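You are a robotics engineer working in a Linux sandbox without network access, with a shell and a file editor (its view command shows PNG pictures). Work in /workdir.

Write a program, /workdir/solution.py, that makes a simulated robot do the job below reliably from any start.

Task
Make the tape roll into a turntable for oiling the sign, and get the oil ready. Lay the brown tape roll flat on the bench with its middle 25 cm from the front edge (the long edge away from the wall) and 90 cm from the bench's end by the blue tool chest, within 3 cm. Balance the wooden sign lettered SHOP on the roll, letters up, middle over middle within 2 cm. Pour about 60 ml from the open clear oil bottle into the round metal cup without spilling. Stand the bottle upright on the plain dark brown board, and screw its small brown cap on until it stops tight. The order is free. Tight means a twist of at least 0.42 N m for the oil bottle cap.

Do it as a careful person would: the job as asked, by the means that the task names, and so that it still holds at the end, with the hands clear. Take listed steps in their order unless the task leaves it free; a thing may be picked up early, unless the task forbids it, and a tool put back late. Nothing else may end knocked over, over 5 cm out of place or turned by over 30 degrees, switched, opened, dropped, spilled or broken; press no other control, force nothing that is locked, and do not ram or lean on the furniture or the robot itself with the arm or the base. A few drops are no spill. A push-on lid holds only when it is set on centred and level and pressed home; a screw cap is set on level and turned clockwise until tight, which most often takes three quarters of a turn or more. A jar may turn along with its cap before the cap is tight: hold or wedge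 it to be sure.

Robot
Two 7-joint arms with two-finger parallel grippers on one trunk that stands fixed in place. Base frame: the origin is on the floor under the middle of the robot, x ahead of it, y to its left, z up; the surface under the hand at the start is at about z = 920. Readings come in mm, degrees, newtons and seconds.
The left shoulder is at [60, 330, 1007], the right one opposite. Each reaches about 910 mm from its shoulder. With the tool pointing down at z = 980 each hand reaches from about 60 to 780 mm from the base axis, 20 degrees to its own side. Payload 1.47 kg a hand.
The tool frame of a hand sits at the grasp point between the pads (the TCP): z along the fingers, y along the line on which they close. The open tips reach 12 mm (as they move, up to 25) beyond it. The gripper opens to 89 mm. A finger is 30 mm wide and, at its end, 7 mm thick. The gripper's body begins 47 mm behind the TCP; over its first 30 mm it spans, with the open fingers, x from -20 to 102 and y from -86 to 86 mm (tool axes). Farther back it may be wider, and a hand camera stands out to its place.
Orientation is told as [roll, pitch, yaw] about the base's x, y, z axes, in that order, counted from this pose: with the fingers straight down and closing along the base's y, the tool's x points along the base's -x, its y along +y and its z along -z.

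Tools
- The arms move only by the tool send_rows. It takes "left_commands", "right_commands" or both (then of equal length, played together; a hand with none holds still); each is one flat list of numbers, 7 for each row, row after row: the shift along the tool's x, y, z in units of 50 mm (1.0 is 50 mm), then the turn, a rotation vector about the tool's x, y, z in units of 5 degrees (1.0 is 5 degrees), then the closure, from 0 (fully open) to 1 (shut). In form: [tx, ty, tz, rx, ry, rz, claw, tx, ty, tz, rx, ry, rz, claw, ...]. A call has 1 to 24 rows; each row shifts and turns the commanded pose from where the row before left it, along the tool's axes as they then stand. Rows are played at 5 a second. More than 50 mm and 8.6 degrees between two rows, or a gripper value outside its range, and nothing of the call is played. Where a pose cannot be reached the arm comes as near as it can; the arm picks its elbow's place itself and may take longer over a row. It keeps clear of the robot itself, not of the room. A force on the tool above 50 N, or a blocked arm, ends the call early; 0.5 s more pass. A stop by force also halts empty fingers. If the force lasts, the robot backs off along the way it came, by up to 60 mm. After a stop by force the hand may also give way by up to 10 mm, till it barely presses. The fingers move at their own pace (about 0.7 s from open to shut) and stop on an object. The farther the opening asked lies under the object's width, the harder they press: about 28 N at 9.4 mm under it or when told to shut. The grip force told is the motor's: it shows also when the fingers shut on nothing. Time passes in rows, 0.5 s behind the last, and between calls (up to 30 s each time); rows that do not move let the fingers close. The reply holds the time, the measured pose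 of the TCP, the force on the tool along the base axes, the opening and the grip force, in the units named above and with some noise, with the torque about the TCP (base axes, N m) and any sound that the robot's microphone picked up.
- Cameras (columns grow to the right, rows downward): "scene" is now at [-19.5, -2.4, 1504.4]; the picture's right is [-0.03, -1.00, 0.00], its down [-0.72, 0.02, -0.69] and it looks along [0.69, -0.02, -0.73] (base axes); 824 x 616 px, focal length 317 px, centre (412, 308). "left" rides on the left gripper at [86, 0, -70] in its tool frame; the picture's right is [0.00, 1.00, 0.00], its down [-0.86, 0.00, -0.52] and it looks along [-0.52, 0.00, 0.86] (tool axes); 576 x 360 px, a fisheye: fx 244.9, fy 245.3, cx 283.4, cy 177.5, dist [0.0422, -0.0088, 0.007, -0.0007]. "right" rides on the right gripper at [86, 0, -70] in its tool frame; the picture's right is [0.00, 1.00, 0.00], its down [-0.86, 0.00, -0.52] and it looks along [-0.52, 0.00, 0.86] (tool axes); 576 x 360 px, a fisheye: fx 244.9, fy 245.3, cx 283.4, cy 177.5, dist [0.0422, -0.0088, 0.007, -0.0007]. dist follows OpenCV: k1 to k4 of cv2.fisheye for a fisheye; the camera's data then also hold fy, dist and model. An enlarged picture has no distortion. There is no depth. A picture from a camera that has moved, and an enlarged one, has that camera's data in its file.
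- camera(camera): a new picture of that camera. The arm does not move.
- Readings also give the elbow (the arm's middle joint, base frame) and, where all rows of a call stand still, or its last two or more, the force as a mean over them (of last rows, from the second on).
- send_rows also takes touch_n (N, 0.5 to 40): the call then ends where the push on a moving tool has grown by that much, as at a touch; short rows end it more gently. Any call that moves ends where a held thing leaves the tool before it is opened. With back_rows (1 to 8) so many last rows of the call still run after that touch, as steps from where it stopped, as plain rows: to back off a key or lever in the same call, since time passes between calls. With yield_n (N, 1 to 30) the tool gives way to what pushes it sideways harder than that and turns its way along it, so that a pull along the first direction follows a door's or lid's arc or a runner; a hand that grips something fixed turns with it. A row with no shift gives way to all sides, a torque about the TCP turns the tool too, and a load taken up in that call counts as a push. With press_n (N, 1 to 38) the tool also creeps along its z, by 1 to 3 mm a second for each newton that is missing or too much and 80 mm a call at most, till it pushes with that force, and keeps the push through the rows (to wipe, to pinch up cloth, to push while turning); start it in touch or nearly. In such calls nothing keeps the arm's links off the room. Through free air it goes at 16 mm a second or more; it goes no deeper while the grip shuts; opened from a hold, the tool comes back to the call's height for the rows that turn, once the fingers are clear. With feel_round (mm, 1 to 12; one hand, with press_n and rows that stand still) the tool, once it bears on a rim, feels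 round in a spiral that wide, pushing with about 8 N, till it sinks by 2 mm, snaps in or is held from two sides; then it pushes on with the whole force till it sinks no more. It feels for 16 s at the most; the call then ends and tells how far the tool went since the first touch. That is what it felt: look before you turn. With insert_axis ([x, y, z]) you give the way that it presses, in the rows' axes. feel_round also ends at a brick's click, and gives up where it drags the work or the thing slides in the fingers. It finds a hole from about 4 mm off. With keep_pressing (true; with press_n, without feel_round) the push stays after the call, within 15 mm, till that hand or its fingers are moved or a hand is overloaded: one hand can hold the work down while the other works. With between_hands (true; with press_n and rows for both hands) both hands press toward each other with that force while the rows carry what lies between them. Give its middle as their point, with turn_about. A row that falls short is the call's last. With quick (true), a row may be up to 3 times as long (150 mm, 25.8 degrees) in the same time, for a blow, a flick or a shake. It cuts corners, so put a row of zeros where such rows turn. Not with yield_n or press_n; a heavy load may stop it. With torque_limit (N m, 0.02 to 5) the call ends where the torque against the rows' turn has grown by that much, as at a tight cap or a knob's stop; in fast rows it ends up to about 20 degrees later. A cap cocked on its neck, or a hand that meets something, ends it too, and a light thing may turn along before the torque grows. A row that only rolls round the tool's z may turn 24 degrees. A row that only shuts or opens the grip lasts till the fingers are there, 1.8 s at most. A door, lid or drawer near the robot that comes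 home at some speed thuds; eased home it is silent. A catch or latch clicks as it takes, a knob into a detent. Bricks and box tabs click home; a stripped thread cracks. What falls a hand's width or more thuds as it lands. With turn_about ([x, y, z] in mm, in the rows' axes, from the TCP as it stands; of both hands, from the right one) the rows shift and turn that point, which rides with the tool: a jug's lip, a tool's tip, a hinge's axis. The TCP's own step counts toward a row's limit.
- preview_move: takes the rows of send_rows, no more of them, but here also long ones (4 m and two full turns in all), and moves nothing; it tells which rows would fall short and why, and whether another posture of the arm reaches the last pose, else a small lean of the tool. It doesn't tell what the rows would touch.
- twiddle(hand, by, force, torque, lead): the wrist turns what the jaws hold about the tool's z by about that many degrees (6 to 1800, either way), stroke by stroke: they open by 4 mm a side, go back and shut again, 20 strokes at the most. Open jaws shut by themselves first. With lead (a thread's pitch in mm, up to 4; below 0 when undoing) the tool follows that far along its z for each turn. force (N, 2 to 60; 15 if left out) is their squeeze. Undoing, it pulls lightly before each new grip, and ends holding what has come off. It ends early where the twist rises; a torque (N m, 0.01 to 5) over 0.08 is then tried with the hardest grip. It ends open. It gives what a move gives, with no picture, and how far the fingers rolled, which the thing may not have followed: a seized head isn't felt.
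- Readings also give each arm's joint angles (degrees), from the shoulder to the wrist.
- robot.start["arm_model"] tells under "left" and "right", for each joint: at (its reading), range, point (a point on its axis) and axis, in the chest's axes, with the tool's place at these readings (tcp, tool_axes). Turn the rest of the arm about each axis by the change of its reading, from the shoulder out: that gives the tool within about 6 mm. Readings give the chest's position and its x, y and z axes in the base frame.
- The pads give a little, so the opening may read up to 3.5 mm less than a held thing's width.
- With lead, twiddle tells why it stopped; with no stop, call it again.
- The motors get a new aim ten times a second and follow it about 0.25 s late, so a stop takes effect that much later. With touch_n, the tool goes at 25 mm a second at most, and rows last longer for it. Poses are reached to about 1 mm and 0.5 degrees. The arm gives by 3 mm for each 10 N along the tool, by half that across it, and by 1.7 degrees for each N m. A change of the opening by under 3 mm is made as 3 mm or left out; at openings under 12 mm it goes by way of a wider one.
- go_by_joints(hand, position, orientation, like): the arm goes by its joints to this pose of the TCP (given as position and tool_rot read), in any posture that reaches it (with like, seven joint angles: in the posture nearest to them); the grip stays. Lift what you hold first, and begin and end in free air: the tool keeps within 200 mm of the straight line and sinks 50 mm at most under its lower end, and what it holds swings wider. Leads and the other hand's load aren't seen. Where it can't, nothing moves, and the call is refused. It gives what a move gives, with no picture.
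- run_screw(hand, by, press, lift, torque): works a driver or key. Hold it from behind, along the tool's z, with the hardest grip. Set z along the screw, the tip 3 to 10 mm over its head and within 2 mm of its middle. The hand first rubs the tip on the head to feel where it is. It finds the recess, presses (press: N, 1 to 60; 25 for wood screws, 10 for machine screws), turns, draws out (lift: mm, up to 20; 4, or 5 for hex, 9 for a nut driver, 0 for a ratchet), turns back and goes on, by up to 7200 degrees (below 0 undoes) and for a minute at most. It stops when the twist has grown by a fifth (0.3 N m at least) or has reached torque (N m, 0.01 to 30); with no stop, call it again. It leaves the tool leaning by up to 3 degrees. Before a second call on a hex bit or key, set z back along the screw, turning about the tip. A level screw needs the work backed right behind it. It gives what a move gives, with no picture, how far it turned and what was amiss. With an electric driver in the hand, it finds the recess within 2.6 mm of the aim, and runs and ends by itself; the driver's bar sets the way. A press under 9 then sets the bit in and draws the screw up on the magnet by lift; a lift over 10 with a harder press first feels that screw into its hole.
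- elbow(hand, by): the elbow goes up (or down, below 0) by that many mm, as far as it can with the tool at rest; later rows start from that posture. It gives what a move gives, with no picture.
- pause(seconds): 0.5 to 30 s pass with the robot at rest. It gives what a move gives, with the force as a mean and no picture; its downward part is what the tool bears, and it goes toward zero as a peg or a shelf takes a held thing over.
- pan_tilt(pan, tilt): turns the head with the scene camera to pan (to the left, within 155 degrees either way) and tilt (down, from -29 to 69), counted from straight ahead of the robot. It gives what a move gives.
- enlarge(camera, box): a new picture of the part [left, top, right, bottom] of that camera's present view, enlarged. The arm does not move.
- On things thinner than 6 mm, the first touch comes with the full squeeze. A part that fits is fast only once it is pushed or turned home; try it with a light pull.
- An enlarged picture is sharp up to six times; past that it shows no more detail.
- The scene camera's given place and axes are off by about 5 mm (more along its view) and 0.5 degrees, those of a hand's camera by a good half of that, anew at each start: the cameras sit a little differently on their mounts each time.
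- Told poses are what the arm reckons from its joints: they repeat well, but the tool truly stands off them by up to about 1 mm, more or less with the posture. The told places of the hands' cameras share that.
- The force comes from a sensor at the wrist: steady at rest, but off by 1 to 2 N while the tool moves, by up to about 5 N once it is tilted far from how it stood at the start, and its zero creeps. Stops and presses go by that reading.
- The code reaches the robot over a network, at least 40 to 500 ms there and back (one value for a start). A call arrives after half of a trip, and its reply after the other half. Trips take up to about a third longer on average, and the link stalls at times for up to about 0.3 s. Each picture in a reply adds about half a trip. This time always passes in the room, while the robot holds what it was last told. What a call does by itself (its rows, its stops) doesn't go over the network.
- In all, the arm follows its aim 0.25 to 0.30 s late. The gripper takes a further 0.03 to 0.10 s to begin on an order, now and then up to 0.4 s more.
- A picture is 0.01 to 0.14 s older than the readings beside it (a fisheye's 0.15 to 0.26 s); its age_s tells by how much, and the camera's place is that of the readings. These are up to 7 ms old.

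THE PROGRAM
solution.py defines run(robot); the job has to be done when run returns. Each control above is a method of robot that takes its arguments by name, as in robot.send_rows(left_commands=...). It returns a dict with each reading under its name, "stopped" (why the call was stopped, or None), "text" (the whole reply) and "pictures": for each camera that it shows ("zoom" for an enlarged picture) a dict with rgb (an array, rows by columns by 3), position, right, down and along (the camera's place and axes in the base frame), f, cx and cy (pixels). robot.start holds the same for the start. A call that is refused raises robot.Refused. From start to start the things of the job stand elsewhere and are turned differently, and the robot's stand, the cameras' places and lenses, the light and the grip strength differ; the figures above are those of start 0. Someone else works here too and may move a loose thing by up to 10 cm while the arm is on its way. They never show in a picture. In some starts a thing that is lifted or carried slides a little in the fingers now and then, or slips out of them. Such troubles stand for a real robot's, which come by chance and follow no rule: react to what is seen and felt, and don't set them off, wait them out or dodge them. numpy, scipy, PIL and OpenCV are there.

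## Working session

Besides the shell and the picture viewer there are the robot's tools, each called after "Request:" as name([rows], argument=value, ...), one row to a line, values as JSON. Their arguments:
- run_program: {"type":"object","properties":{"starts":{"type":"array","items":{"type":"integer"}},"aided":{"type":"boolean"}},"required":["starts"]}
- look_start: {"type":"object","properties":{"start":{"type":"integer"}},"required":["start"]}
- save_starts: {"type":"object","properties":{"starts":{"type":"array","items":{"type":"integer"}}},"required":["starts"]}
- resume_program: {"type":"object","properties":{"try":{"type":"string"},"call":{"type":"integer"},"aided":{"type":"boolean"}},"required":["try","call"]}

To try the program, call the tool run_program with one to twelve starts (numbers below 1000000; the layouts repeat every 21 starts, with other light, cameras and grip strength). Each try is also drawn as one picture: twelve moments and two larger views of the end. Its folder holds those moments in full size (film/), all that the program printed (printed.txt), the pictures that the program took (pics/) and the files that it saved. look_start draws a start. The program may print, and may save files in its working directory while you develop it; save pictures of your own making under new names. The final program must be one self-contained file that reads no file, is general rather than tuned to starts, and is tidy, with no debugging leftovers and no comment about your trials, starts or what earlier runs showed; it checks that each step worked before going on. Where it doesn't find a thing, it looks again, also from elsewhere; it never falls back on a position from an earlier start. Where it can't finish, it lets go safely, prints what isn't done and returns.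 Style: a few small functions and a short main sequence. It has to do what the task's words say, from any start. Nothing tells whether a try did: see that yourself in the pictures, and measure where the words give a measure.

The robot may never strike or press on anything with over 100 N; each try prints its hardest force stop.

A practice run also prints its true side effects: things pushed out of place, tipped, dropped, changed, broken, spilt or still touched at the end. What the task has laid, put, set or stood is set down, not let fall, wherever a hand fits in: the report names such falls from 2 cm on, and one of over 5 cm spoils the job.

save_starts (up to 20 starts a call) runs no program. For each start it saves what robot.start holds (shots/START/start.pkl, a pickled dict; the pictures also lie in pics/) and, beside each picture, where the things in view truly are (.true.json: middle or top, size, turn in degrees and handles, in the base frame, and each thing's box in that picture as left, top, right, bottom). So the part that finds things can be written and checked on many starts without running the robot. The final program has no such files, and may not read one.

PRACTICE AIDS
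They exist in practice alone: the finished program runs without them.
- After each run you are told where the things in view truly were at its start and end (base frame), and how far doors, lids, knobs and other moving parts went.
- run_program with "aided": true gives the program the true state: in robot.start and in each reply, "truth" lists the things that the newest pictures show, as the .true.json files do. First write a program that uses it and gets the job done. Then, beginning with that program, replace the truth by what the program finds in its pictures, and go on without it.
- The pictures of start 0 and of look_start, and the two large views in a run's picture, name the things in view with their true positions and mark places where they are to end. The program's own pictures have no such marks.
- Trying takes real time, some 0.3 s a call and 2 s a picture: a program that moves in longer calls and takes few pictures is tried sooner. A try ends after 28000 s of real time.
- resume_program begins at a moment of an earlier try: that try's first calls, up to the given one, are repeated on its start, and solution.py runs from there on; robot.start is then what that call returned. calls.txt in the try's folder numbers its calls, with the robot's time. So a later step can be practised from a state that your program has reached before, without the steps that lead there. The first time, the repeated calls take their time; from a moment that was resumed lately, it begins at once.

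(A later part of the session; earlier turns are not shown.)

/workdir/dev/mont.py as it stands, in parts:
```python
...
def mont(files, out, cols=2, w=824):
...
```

Request:
run_program(starts=[110,111,112,113,114,115,116,117,118,119,120,121])

```text
start 110: the program ran to its end; ended at 432 s after 274 calls; force stops 0; side effects: none; picture: runs/048_start110/film.png
truly, at the start (base frame, mm): tape roll middle [344.0, -357.0, 937.0], turned -6.0 degrees; bench wing top top [720.0, 130.0, 920.0], turned -90.0 degrees; engraved shop sign middle [442.0, -340.0, 929.0], turned -90.0 degrees; finishing oil bottle middle [312.0, 157.0, 1004.0], turned 102.0 degrees; oil cup middle [449.0, 228.0, 950.0], turned 3.0 degrees; walnut blank middle [609.0, -21.0, 929.0], turned -8.0 degrees; oil bottle cap middle [350.0, -60.0, 928.0], turned -90.0 degrees
truly, at the end (base frame, mm): tape roll middle [482.0, -135.0, 937.0], turned -7.0 degrees; bench wing top top [720.0, 130.0, 920.0], turned -90.0 degrees; engraved shop sign middle [482.0, -134.0, 964.0], turned -70.0 degrees; finishing oil bottle middle [608.0, -26.0, 1022.0], turned 133.0 degrees; oil cup middle [449.0, 228.0, 950.0], turned 3.0 degrees; walnut blank middle [609.0, -21.0, 929.0], turned -8.0 degrees; rubber stamp middle [550.0, 475.0, 959.0], turned -78.0 degrees; job card middle [560.0, 620.0, 920.0], turned -97.0 degrees; sponge middle [575.0, 365.0, 936.0]; bench brush middle [685.0, 390.0, 959.0], turned -88.0 degrees; sanding block middle [585.0, 255.0, 935.0], turned -18.0 degrees; ink pad middle [735.0, 615.0, 928.0], turned -90.0 degrees
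measure_bench done 
find_things done 
true_hand_camera done 
pour_oil done 60 ml
screw_cap_on done 
stand_on_board done 
lay_tape done 
balance_sign: the fingers came down on something at the sign
balance_sign done 
The job is done.

start 111: the program ran to its end; ended at 429 s after 268 calls; force stops 0; side effects: none; picture: runs/048_start111/film.png
truly, at the start (base frame, mm): tape roll middle [489.0, -270.0, 937.0], turned 6.0 degrees; bench wing top top [770.0, 130.0, 920.0], turned -90.0 degrees; engraved shop sign middle [714.0, -183.0, 929.0], turned -90.0 degrees; finishing oil bottle middle [437.0, 31.0, 1004.0], turned -77.0 degrees; oil cup middle [476.0, 374.0, 950.0], turned -110.0 degrees; walnut blank middle [612.0, 70.0, 929.0], turned 141.0 degrees; oil bottle cap middle [400.0, -60.0, 928.0], turned -90.0 degrees
truly, at the end (base frame, mm): tape roll middle [533.0, -138.0, 937.0], turned 6.0 degrees; bench wing top top [770.0, 130.0, 920.0], turned -90.0 degrees; engraved shop sign middle [531.0, -138.0, 964.0], turned -90.0 degrees; finishing oil bottle middle [610.0, 69.0, 1022.0], turned -46.0 degrees; oil cup middle [476.0, 374.0, 950.0], turned -110.0 degrees; walnut blank middle [612.0, 70.0, 929.0], turned 141.0 degrees; rubber stamp middle [600.0, 475.0, 959.0], turned -78.0 degrees; job card middle [610.0, 620.0, 920.0], turned -97.0 degrees; sponge middle [625.0, 365.0, 936.0]; bench brush middle [735.0, 390.0, 959.0], turned -88.0 degrees
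measure_bench done 
find_things done 
true_hand_camera done 
pour_oil done 62 ml
screw_cap_on done 
stand_on_board done 
lay_tape done 
balance_sign done 
The job is done.

start 112: the program ran to its end; ended at 579 s after 278 calls; force stops 0; side effects: none; picture: runs/048_start112/film.png
truly, at the start (base frame, mm): tape roll middle [482.0, -234.0, 937.0], turned 96.0 degrees; bench wing top top [720.0, 180.0, 920.0], turned -90.0 degrees; engraved shop sign middle [663.0, -159.0, 929.0], turned -90.0 degrees; finishing oil bottle middle [425.0, 121.0, 1004.0], turned 164.0 degrees; oil cup middle [376.0, 400.0, 950.0], turned 37.0 degrees; walnut blank middle [575.0, 92.0, 929.0], turned -177.0 degrees; oil bottle cap middle [350.0, -10.0, 928.0], turned -90.0 degrees; sanding block middle [585.0, 305.0, 935.0], turned -18.0 degrees
truly, at the end (base frame, mm): tape roll middle [486.0, -88.0, 937.0], turned 96.0 degrees; bench wing top top [720.0, 180.0, 920.0], turned -90.0 degrees; engraved shop sign middle [485.0, -86.0, 964.0], turned -90.0 degrees; finishing oil bottle middle [574.0, 91.0, 1022.0], turned -169.0 degrees; oil cup middle [376.0, 400.0, 950.0], turned 37.0 degrees; walnut blank middle [575.0, 92.0, 929.0], turned -177.0 degrees; rubber stamp middle [550.0, 525.0, 959.0], turned -78.0 degrees; sponge middle [575.0, 415.0, 936.0]; job card middle [560.0, 670.0, 920.0], turned -97.0 degrees; bench brush middle [685.0, 440.0, 959.0], turned -88.0 degrees; sanding block middle [585.0, 305.0, 935.0], turned -18.0 degrees; ink pad middle [735.0, 665.0, 928.0], turned -90.0 degrees
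measure_bench done 
find_things done 
true_hand_camera done 
pour_oil done 62 ml
screw_cap_on done 
stand_on_board: the capped bottle slid in the fingers
stand_on_board done 
lay_tape done 
balance_sign done 
The job is done.

start 113: the program ran to its end; ended at 458 s after 280 calls; force stops 0; side effects: none; picture: runs/048_start113/film.png
truly, at the start (base frame, mm): tape roll middle [320.0, -171.0, 937.0], turned 179.0 degrees; bench wing top top [770.0, 130.0, 920.0], turned -90.0 degrees; engraved shop sign middle [532.0, -314.0, 929.0], turned -90.0 degrees; finishing oil bottle middle [658.0, -54.0, 1004.0], turned 65.0 degrees; oil cup middle [486.0, 392.0, 950.0], turned 30.0 degrees; walnut blank middle [460.0, 158.0, 929.0], turned 129.0 degrees; oil bottle cap middle [400.0, -60.0, 928.0], turned -90.0 degrees
truly, at the end (base frame, mm): tape roll middle [532.0, -144.0, 937.0], turned -180.0 degrees; bench wing top top [770.0, 130.0, 920.0], turned -90.0 degrees; engraved shop sign middle [532.0, -142.0, 964.0], turned -90.0 degrees; finishing oil bottle middle [458.0, 155.0, 1022.0], turned 42.0 degrees; oil cup middle [486.0, 392.0, 950.0], turned 30.0 degrees; walnut blank middle [460.0, 158.0, 929.0], turned 129.0 degrees; rubber stamp middle [600.0, 475.0, 959.0], turned -78.0 degrees; job card middle [610.0, 620.0, 920.0], turned -97.0 degrees; oil bottle cap middle [458.0, 155.0, 1102.0], turned -28.0 degrees; sponge middle [625.0, 365.0, 936.0]; bench brush middle [735.0, 390.0, 959.0], turned -88.0 degrees
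measure_bench done 
find_things done 
true_hand_camera done 
pour_oil done 60 ml
screw_cap_on done 
stand_on_board done 
lay_tape: the fingers came down on something at the tape
lay_tape done 
balance_sign done 
The job is done.

start 114: the program ran to its end; ended at 435 s after 284 calls; force stops 0; side effects: none; picture: runs/048_start114/film.png
truly, at the start (base frame, mm): tape roll middle [401.0, -223.0, 937.0], turned -179.0 degrees; bench wing top top [820.0, 130.0, 920.0], turned -90.0 degrees; engraved shop sign middle [734.0, -154.0, 929.0], turned -90.0 degrees; finishing oil bottle middle [550.0, 252.0, 1004.0], turned 145.0 degrees; oil cup middle [409.0, 332.0, 950.0], turned -8.0 degrees; walnut blank middle [721.0, 70.0, 929.0], turned 13.0 degrees; oil bottle cap middle [450.0, -60.0, 928.0], turned -90.0 degrees
truly, at the end (base frame, mm): tape roll middle [592.0, -142.0, 937.0], turned -179.0 degrees; bench wing top top [820.0, 130.0, 920.0], turned -90.0 degrees; engraved shop sign middle [593.0, -140.0, 964.0], turned -90.0 degrees; finishing oil bottle middle [721.0, 72.0, 1022.0], turned 151.0 degrees; oil cup middle [409.0, 332.0, 950.0], turned -8.0 degrees; walnut blank middle [721.0, 70.0, 929.0], turned 13.0 degrees; rubber stamp middle [650.0, 475.0, 959.0], turned -78.0 degrees; job card middle [660.0, 620.0, 920.0], turned -97.0 degrees; sponge middle [675.0, 365.0, 936.0]
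measure_bench done 
find_things done 
true_hand_camera done 
pour_oil done 61 ml
screw_cap_on done 
stand_on_board done 
lay_tape done 
balance_sign: the right arm was stopped: stopped in row 5 (right hand): the held thing left the tool; the commanded pose is now the measured one
balance_sign done 
The job is done.

start 115: the program ran to its end; ended at 381 s after 266 calls; force stops 0; side effects: none; picture: runs/048_start115/film.png
truly, at the start (base frame, mm): tape roll middle [403.0, -346.0, 937.0], turned 87.0 degrees; bench wing top top [770.0, 80.0, 920.0], turned -90.0 degrees; engraved shop sign middle [696.0, -497.0, 929.0], turned -90.0 degrees; finishing oil bottle middle [401.0, -19.0, 1004.0], turned 40.0 degrees; oil cup middle [467.0, 250.0, 950.0], turned -115.0 degrees; walnut blank middle [649.0, 12.0, 929.0], turned 138.0 degrees; oil bottle cap middle [400.0, -110.0, 928.0], turned -90.0 degrees; sanding block middle [635.0, 205.0, 935.0], turned -18.0 degrees
truly, at the end (base frame, mm): tape roll middle [531.0, -192.0, 937.0], turned 87.0 degrees; bench wing top top [770.0, 80.0, 920.0], turned -90.0 degrees; engraved shop sign middle [530.0, -189.0, 964.0], turned -90.0 degrees; finishing oil bottle middle [648.0, 14.0, 1022.0], turned 78.0 degrees; oil cup middle [467.0, 250.0, 950.0], turned -115.0 degrees; walnut blank middle [649.0, 12.0, 929.0], turned 138.0 degrees; rubber stamp middle [600.0, 425.0, 959.0], turned -78.0 degrees; job card middle [610.0, 570.0, 920.0], turned -97.0 degrees; sponge middle [625.0, 315.0, 936.0]
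measure_bench done 
find_things done 
true_hand_camera done 
pour_oil done 61 ml
screw_cap_on done 
stand_on_board done 
lay_tape done 
balance_sign done 
The job is done.

start 116: the program ran to its end; ended at 437 s after 280 calls; force stops 0; side effects: none; picture: runs/048_start116/film.png
truly, at the start (base frame, mm): tape roll middle [353.0, -252.0, 937.0], turned 173.0 degrees; bench wing top top [770.0, 180.0, 920.0], turned -90.0 degrees; engraved shop sign middle [708.0, -142.0, 929.0], turned -90.0 degrees; finishing oil bottle middle [374.0, 188.0, 1004.0], turned 46.0 degrees; oil cup middle [395.0, 363.0, 950.0], turned -120.0 degrees; walnut blank middle [674.0, 131.0, 929.0], turned -88.0 degrees; oil bottle cap middle [400.0, -10.0, 928.0], turned -90.0 degrees; sanding block middle [635.0, 305.0, 935.0], turned -18.0 degrees
truly, at the end (base frame, mm): tape roll middle [533.0, -90.0, 937.0], turned -176.0 degrees; bench wing top top [770.0, 180.0, 920.0], turned -90.0 degrees; engraved shop sign middle [532.0, -89.0, 964.0], turned -90.0 degrees; finishing oil bottle middle [672.0, 131.0, 1022.0], turned 99.0 degrees; oil cup middle [395.0, 363.0, 950.0], turned -120.0 degrees; walnut blank middle [674.0, 131.0, 929.0], turned -88.0 degrees; rubber stamp middle [600.0, 525.0, 959.0], turned -78.0 degrees; sponge middle [625.0, 415.0, 936.0]; job card middle [610.0, 670.0, 920.0], turned -97.0 degrees; bench brush middle [735.0, 440.0, 959.0], turned -88.0 degrees; sanding block middle [635.0, 305.0, 935.0], turned -18.0 degrees
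measure_bench done 
find_things done 
true_hand_camera done 
pour_oil done 59 ml
screw_cap_on done 
stand_on_board done 
lay_tape: the fingers did not close on the tape
lay_tape done 
balance_sign done 
The job is done.

start 117: the program ran to its end; ended at 368 s after 256 calls; force stops 0; side effects: none; picture: runs/048_start117/film.png
truly, at the start (base frame, mm): tape roll middle [421.0, -229.0, 937.0], turned -177.0 degrees; bench wing top top [770.0, 130.0, 920.0], turned -90.0 degrees; engraved shop sign middle [686.0, -299.0, 929.0], turned -90.0 degrees; finishing oil bottle middle [358.0, 49.0, 1004.0], turned 115.0 degrees; oil cup middle [536.0, 3.0, 950.0], turned 173.0 degrees; walnut blank middle [677.0, -54.0, 929.0], turned 88.0 degrees; oil bottle cap middle [400.0, -60.0, 928.0], turned -90.0 degrees; sanding block middle [635.0, 255.0, 935.0], turned -18.0 degrees
truly, at the end (base frame, mm): tape roll middle [534.0, -140.0, 937.0], turned -176.0 degrees; bench wing top top [770.0, 130.0, 920.0], turned -90.0 degrees; engraved shop sign middle [535.0, -139.0, 964.0], turned -40.0 degrees; finishing oil bottle middle [676.0, -53.0, 1022.0], turned 172.0 degrees; oil cup middle [536.0, 3.0, 950.0], turned 173.0 degrees; walnut blank middle [677.0, -54.0, 929.0], turned 88.0 degrees; rubber stamp middle [600.0, 475.0, 959.0], turned -78.0 degrees; job card middle [610.0, 620.0, 920.0], turned -97.0 degrees; sponge middle [625.0, 365.0, 936.0]; bench brush middle [735.0, 390.0, 959.0], turned -88.0 degrees
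measure_bench done 
find_things done 
true_hand_camera done 
pour_oil done 59 ml
screw_cap_on done 
stand_on_board done 
lay_tape done 
balance_sign done 
The job is done.

start 118: the program ran to its end; ended at 502 s after 293 calls; force stops 0; side effects: none; picture: runs/048_start118/film.png
truly, at the start (base frame, mm): tape roll middle [506.0, -307.0, 937.0], turned 95.0 degrees; bench wing top top [820.0, 130.0, 920.0], turned -90.0 degrees; engraved shop sign middle [692.0, -372.0, 929.0], turned -90.0 degrees; finishing oil bottle middle [573.0, -19.0, 1004.0], turned -164.0 degrees; oil cup middle [480.0, 390.0, 950.0], turned -129.0 degrees; walnut blank middle [753.0, -25.0, 929.0], turned 88.0 degrees; oil bottle cap middle [450.0, -60.0, 928.0], turned -90.0 degrees
truly, at the end (base frame, mm): tape roll middle [583.0, -141.0, 937.0], turned 95.0 degrees; bench wing top top [820.0, 130.0, 920.0], turned -90.0 degrees; engraved shop sign middle [583.0, -138.0, 964.0], turned -90.0 degrees; finishing oil bottle middle [748.0, -19.0, 1022.0], turned -147.0 degrees; oil cup middle [480.0, 390.0, 950.0], turned -129.0 degrees; walnut blank middle [753.0, -25.0, 929.0], turned 88.0 degrees; rubber stamp middle [650.0, 475.0, 959.0], turned -78.0 degrees; job card middle [660.0, 620.0, 920.0], turned -97.0 degrees; sponge middle [675.0, 365.0, 936.0]
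measure_bench done 
find_things done 
true_hand_camera done 
pour_oil done 60 ml
screw_cap_on done 
stand_on_board done 
lay_tape done 
balance_sign done 
The job is done.

start 119: the program ran to its end; ended at 498 s after 301 calls; force stops 0; side effects: none; picture: runs/048_start119/film.png
truly, at the start (base frame, mm): tape roll middle [468.0, -228.0, 937.0], turned 174.0 degrees; bench wing top top [820.0, 130.0, 920.0], turned -90.0 degrees; engraved shop sign middle [657.0, -399.0, 929.0], turned -90.0 degrees; finishing oil bottle middle [369.0, 167.0, 1004.0], turned 100.0 degrees; oil cup middle [534.0, 220.0, 950.0], turned -53.0 degrees; walnut blank middle [690.0, 29.0, 929.0], turned -119.0 degrees; oil bottle cap middle [450.0, -60.0, 928.0], turned -90.0 degrees; sanding block middle [685.0, 255.0, 935.0], turned -18.0 degrees
truly, at the end (base frame, mm): tape roll middle [587.0, -141.0, 937.0], turned 174.0 degrees; bench wing top top [820.0, 130.0, 920.0], turned -90.0 degrees; engraved shop sign middle [585.0, -138.0, 964.0], turned -70.0 degrees; finishing oil bottle middle [687.0, 28.0, 1022.0], turned -156.0 degrees; oil cup middle [534.0, 220.0, 950.0], turned -53.0 degrees; walnut blank middle [690.0, 29.0, 929.0], turned -119.0 degrees; rubber stamp middle [650.0, 475.0, 959.0], turned -78.0 degrees; job card middle [660.0, 620.0, 920.0], turned -97.0 degrees; sponge middle [675.0, 365.0, 936.0]
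measure_bench done 
find_things done 
true_hand_camera done 
pour_oil done 61 ml
screw_cap_on done 
stand_on_board: the capped bottle slid in the fingers
stand_on_board done 
lay_tape done 
balance_sign: the fingers came down on something at the sign
balance_sign done 
The job is done.

start 120: the program ran to its end; ended at 592 s after 294 calls; force stops 0; side effects: none; picture: runs/048_start120/film.png
truly, at the start (base frame, mm): tape roll middle [457.0, -306.0, 937.0], turned 176.0 degrees; bench wing top top [770.0, 80.0, 920.0], turned -90.0 degrees; engraved shop sign middle [673.0, -298.0, 929.0], turned -90.0 degrees; finishing oil bottle middle [490.0, 27.0, 1004.0], turned -153.0 degrees; oil cup middle [492.0, 358.0, 950.0], turned -66.0 degrees; walnut blank middle [677.0, 84.0, 929.0], turned 1.0 degrees; oil bottle cap middle [400.0, -110.0, 928.0], turned -90.0 degrees
truly, at the end (base frame, mm): tape roll middle [539.0, -185.0, 937.0], turned 176.0 degrees; bench wing top top [770.0, 80.0, 920.0], turned -90.0 degrees; engraved shop sign middle [537.0, -183.0, 964.0], turned -90.0 degrees; finishing oil bottle middle [677.0, 84.0, 1022.0], turned -125.0 degrees; oil cup middle [492.0, 358.0, 950.0], turned -66.0 degrees; walnut blank middle [677.0, 84.0, 929.0], turned 1.0 degrees; rubber stamp middle [600.0, 425.0, 959.0], turned -78.0 degrees; job card middle [610.0, 570.0, 920.0], turned -97.0 degrees; sponge middle [625.0, 315.0, 936.0]
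measure_bench done 
find_things done 
true_hand_camera done 
pour_oil done 64 ml
screw_cap_on: the bottle slid in the fingers
screw_cap_on done 
stand_on_board done 
lay_tape done 
balance_sign done 
The job is done.

start 121: the program ran to its end; ended at 494 s after 329 calls; force stops 0; side effects: none; picture: runs/048_start121/film.png
truly, at the start (base frame, mm): tape roll middle [370.0, -124.0, 937.0], turned -93.0 degrees; bench wing top top [720.0, 180.0, 920.0], turned -90.0 degrees; engraved shop sign middle [637.0, -71.0, 929.0], turned -90.0 degrees; finishing oil bottle middle [527.0, 44.0, 1004.0], turned -167.0 degrees; oil cup middle [324.0, 76.0, 950.0], turned 94.0 degrees; walnut blank middle [597.0, 164.0, 929.0], turned -171.0 degrees; oil bottle cap middle [350.0, -10.0, 928.0], turned -90.0 degrees; sanding block middle [585.0, 305.0, 935.0], turned -18.0 degrees
truly, at the end (base frame, mm): tape roll middle [486.0, -82.0, 937.0], turned -92.0 degrees; bench wing top top [720.0, 180.0, 920.0], turned -90.0 degrees; engraved shop sign middle [486.0, -83.0, 964.0], turned -89.0 degrees; finishing oil bottle middle [599.0, 168.0, 1022.0], turned 175.0 degrees; oil cup middle [324.0, 76.0, 950.0], turned 94.0 degrees; walnut blank middle [597.0, 164.0, 929.0], turned -171.0 degrees; rubber stamp middle [550.0, 525.0, 959.0], turned -78.0 degrees; sponge middle [575.0, 415.0, 936.0]; job card middle [560.0, 670.0, 920.0], turned -97.0 degrees; bench brush middle [685.0, 440.0, 959.0], turned -88.0 degrees; sanding block middle [585.0, 305.0, 935.0], turned -18.0 degrees; oil bottle cap middle [599.0, 168.0, 1102.0], turned -151.0 degrees; ink pad middle [735.0, 665.0, 928.0], turned -90.0 degrees
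measure_bench done 
find_things done 
true_hand_camera done 
pour_oil: the bottle slid in the fingers
pour_oil done 61 ml
screw_cap_on done 
stand_on_board done 
lay_tape: the fingers did not close on the tape
lay_tape done 
balance_sign: the right arm was stopped: stopped in row 1 (right hand): the held thing left the tool; the commanded pose is now the measured one
balance_sign done 
The job is done.
```

View /workdir/runs/048_start121/film.png

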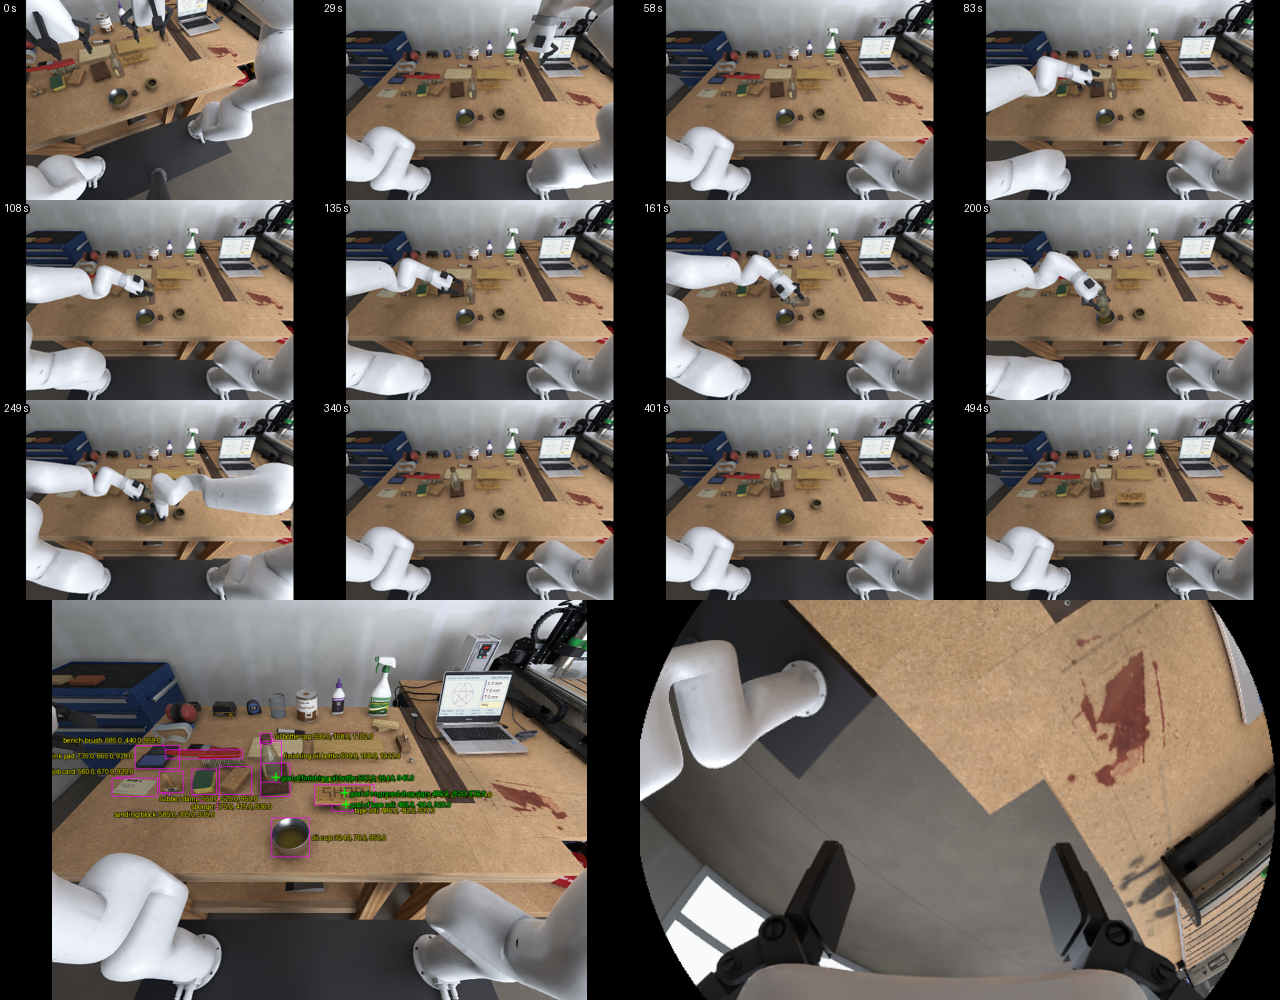

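```bash
cd /workdir; ls runs/048_start121 runs/048_start121/film; cat dev/mont.py; grep -h -i "twiddle" runs/048_start1*/calls.txt | cut -c1-260 | head -30
```

```text
runs/048_start121:
calls.txt
film
film.png
pics
printed.txt
solution.py

runs/048_start121/film:
00_0s.png
01_29s.png
02_58s.png
03_83s.png
04_108s.png
05_135s.png
06_161s.png
07_200s.png
08_249s.png
09_340s.png
10_401s.png
11_494s.png
import sys, cv2, numpy as np
def mont(files, out, cols=2, w=824):
    ims=[]
    for f in files:
        im = cv2.imread(f) if isinstance(f,str) else f
        im = cv2.resize(im,(w,int(round(im.shape[0]*w/im.shape[1]))),interpolation=cv2.INTER_AREA)
        if isinstance(f,str): cv2.putText(im,f.split('/')[-1],(4,14),0,0.45,(0,255,255),1)
        ims.append(im)
    rows=[]
    for i in range(0,len(ims),cols):
        g=ims[i:i+cols]; h=max(x.shape[0] for x in g)
        g=[np.pad(x,((0,h-x.shape[0]),(0,0),(0,0))) for x in g]
        while len(g)<cols: g.append(np.zeros_like(g[0]))
        rows.append(np.hstack(g))
    cv2.imwrite(out,np.vstack(rows))
if __name__=='__main__':
    mont(sys.argv[4:], sys.argv[1], int(sys.argv[2]), int(sys.argv[3]))
171 257.4 s twiddle
190 297.7 s twiddle
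173 348.8 s twiddle
181 297.1 s twiddle
179 267.6 s twiddle
182 252.3 s twiddle
175 258.4 s twiddle
173 240.7 s twiddle
204 343.4 s twiddle
168 260.0 s twiddle
210 426.9 s twiddle
208 301.4 s twiddle
```

```bash
cd /workdir; python - <<'E'
import glob, cv2, numpy as np, sys
sys.path.insert(0,'dev')
from mont import mont
ims=[]
for d in sorted(glob.glob('runs/048_start*')):
    im=cv2.imread(sorted(glob.glob(d+'/film/*.png'))[-1])
    h,w=im.shape[:2]
    c=im[int(h*0.25):int(h*0.68), int(w*0.27):int(w*0.70)]
    c=cv2.resize(c,(500,375),interpolation=cv2.INTER_CUBIC)
    cv2.putText(c,d[-3:],(4,18),0,0.6,(0,255,255),2)
    ims.append(c)
mont(ims,'dev/ends_048.png',3,500)
E
```

```text
(no output)
```

View /workdir/dev/ends_048.png

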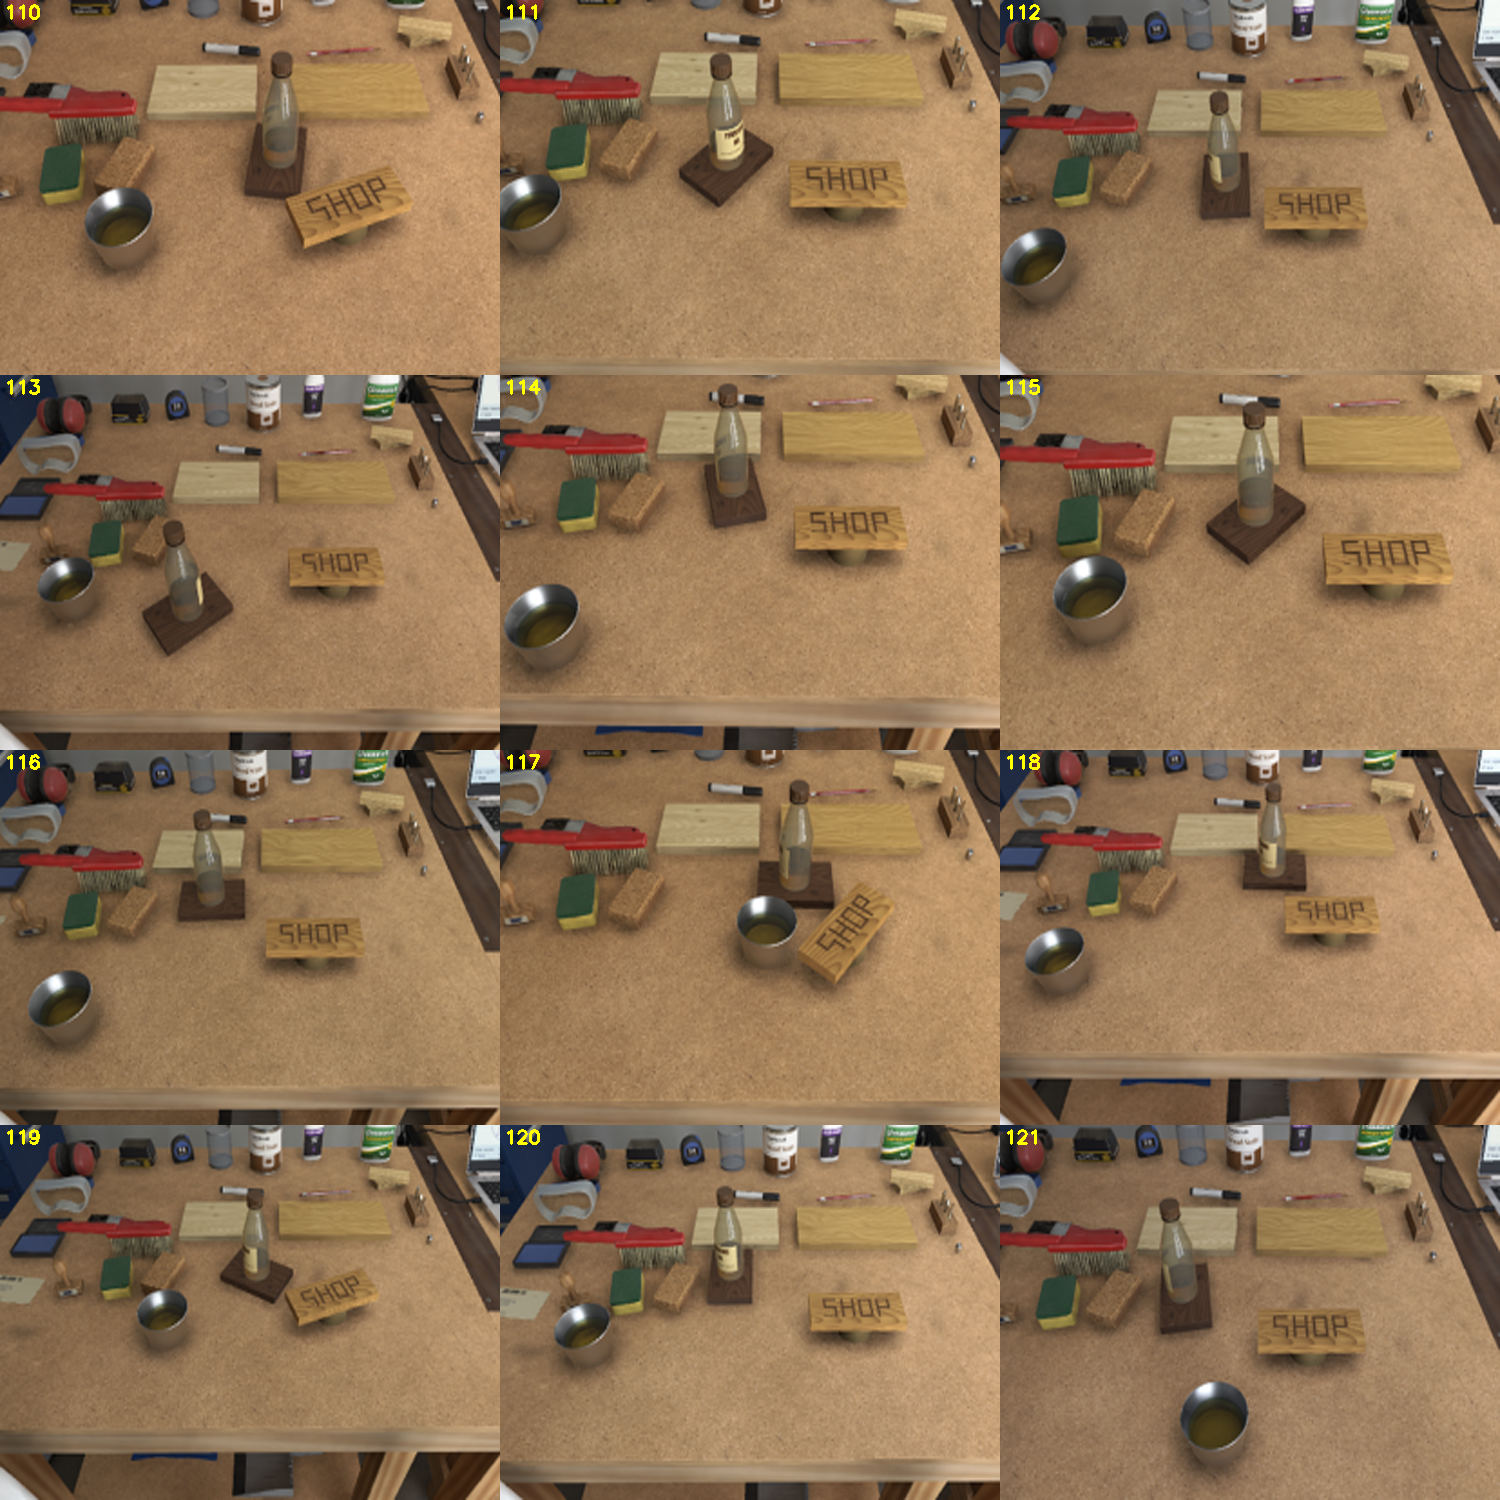

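Request:
run_program(starts=[19,20])

```text
start 19: the simulator could not run this start; take another

start 20: the simulator could not run this start; take another
```

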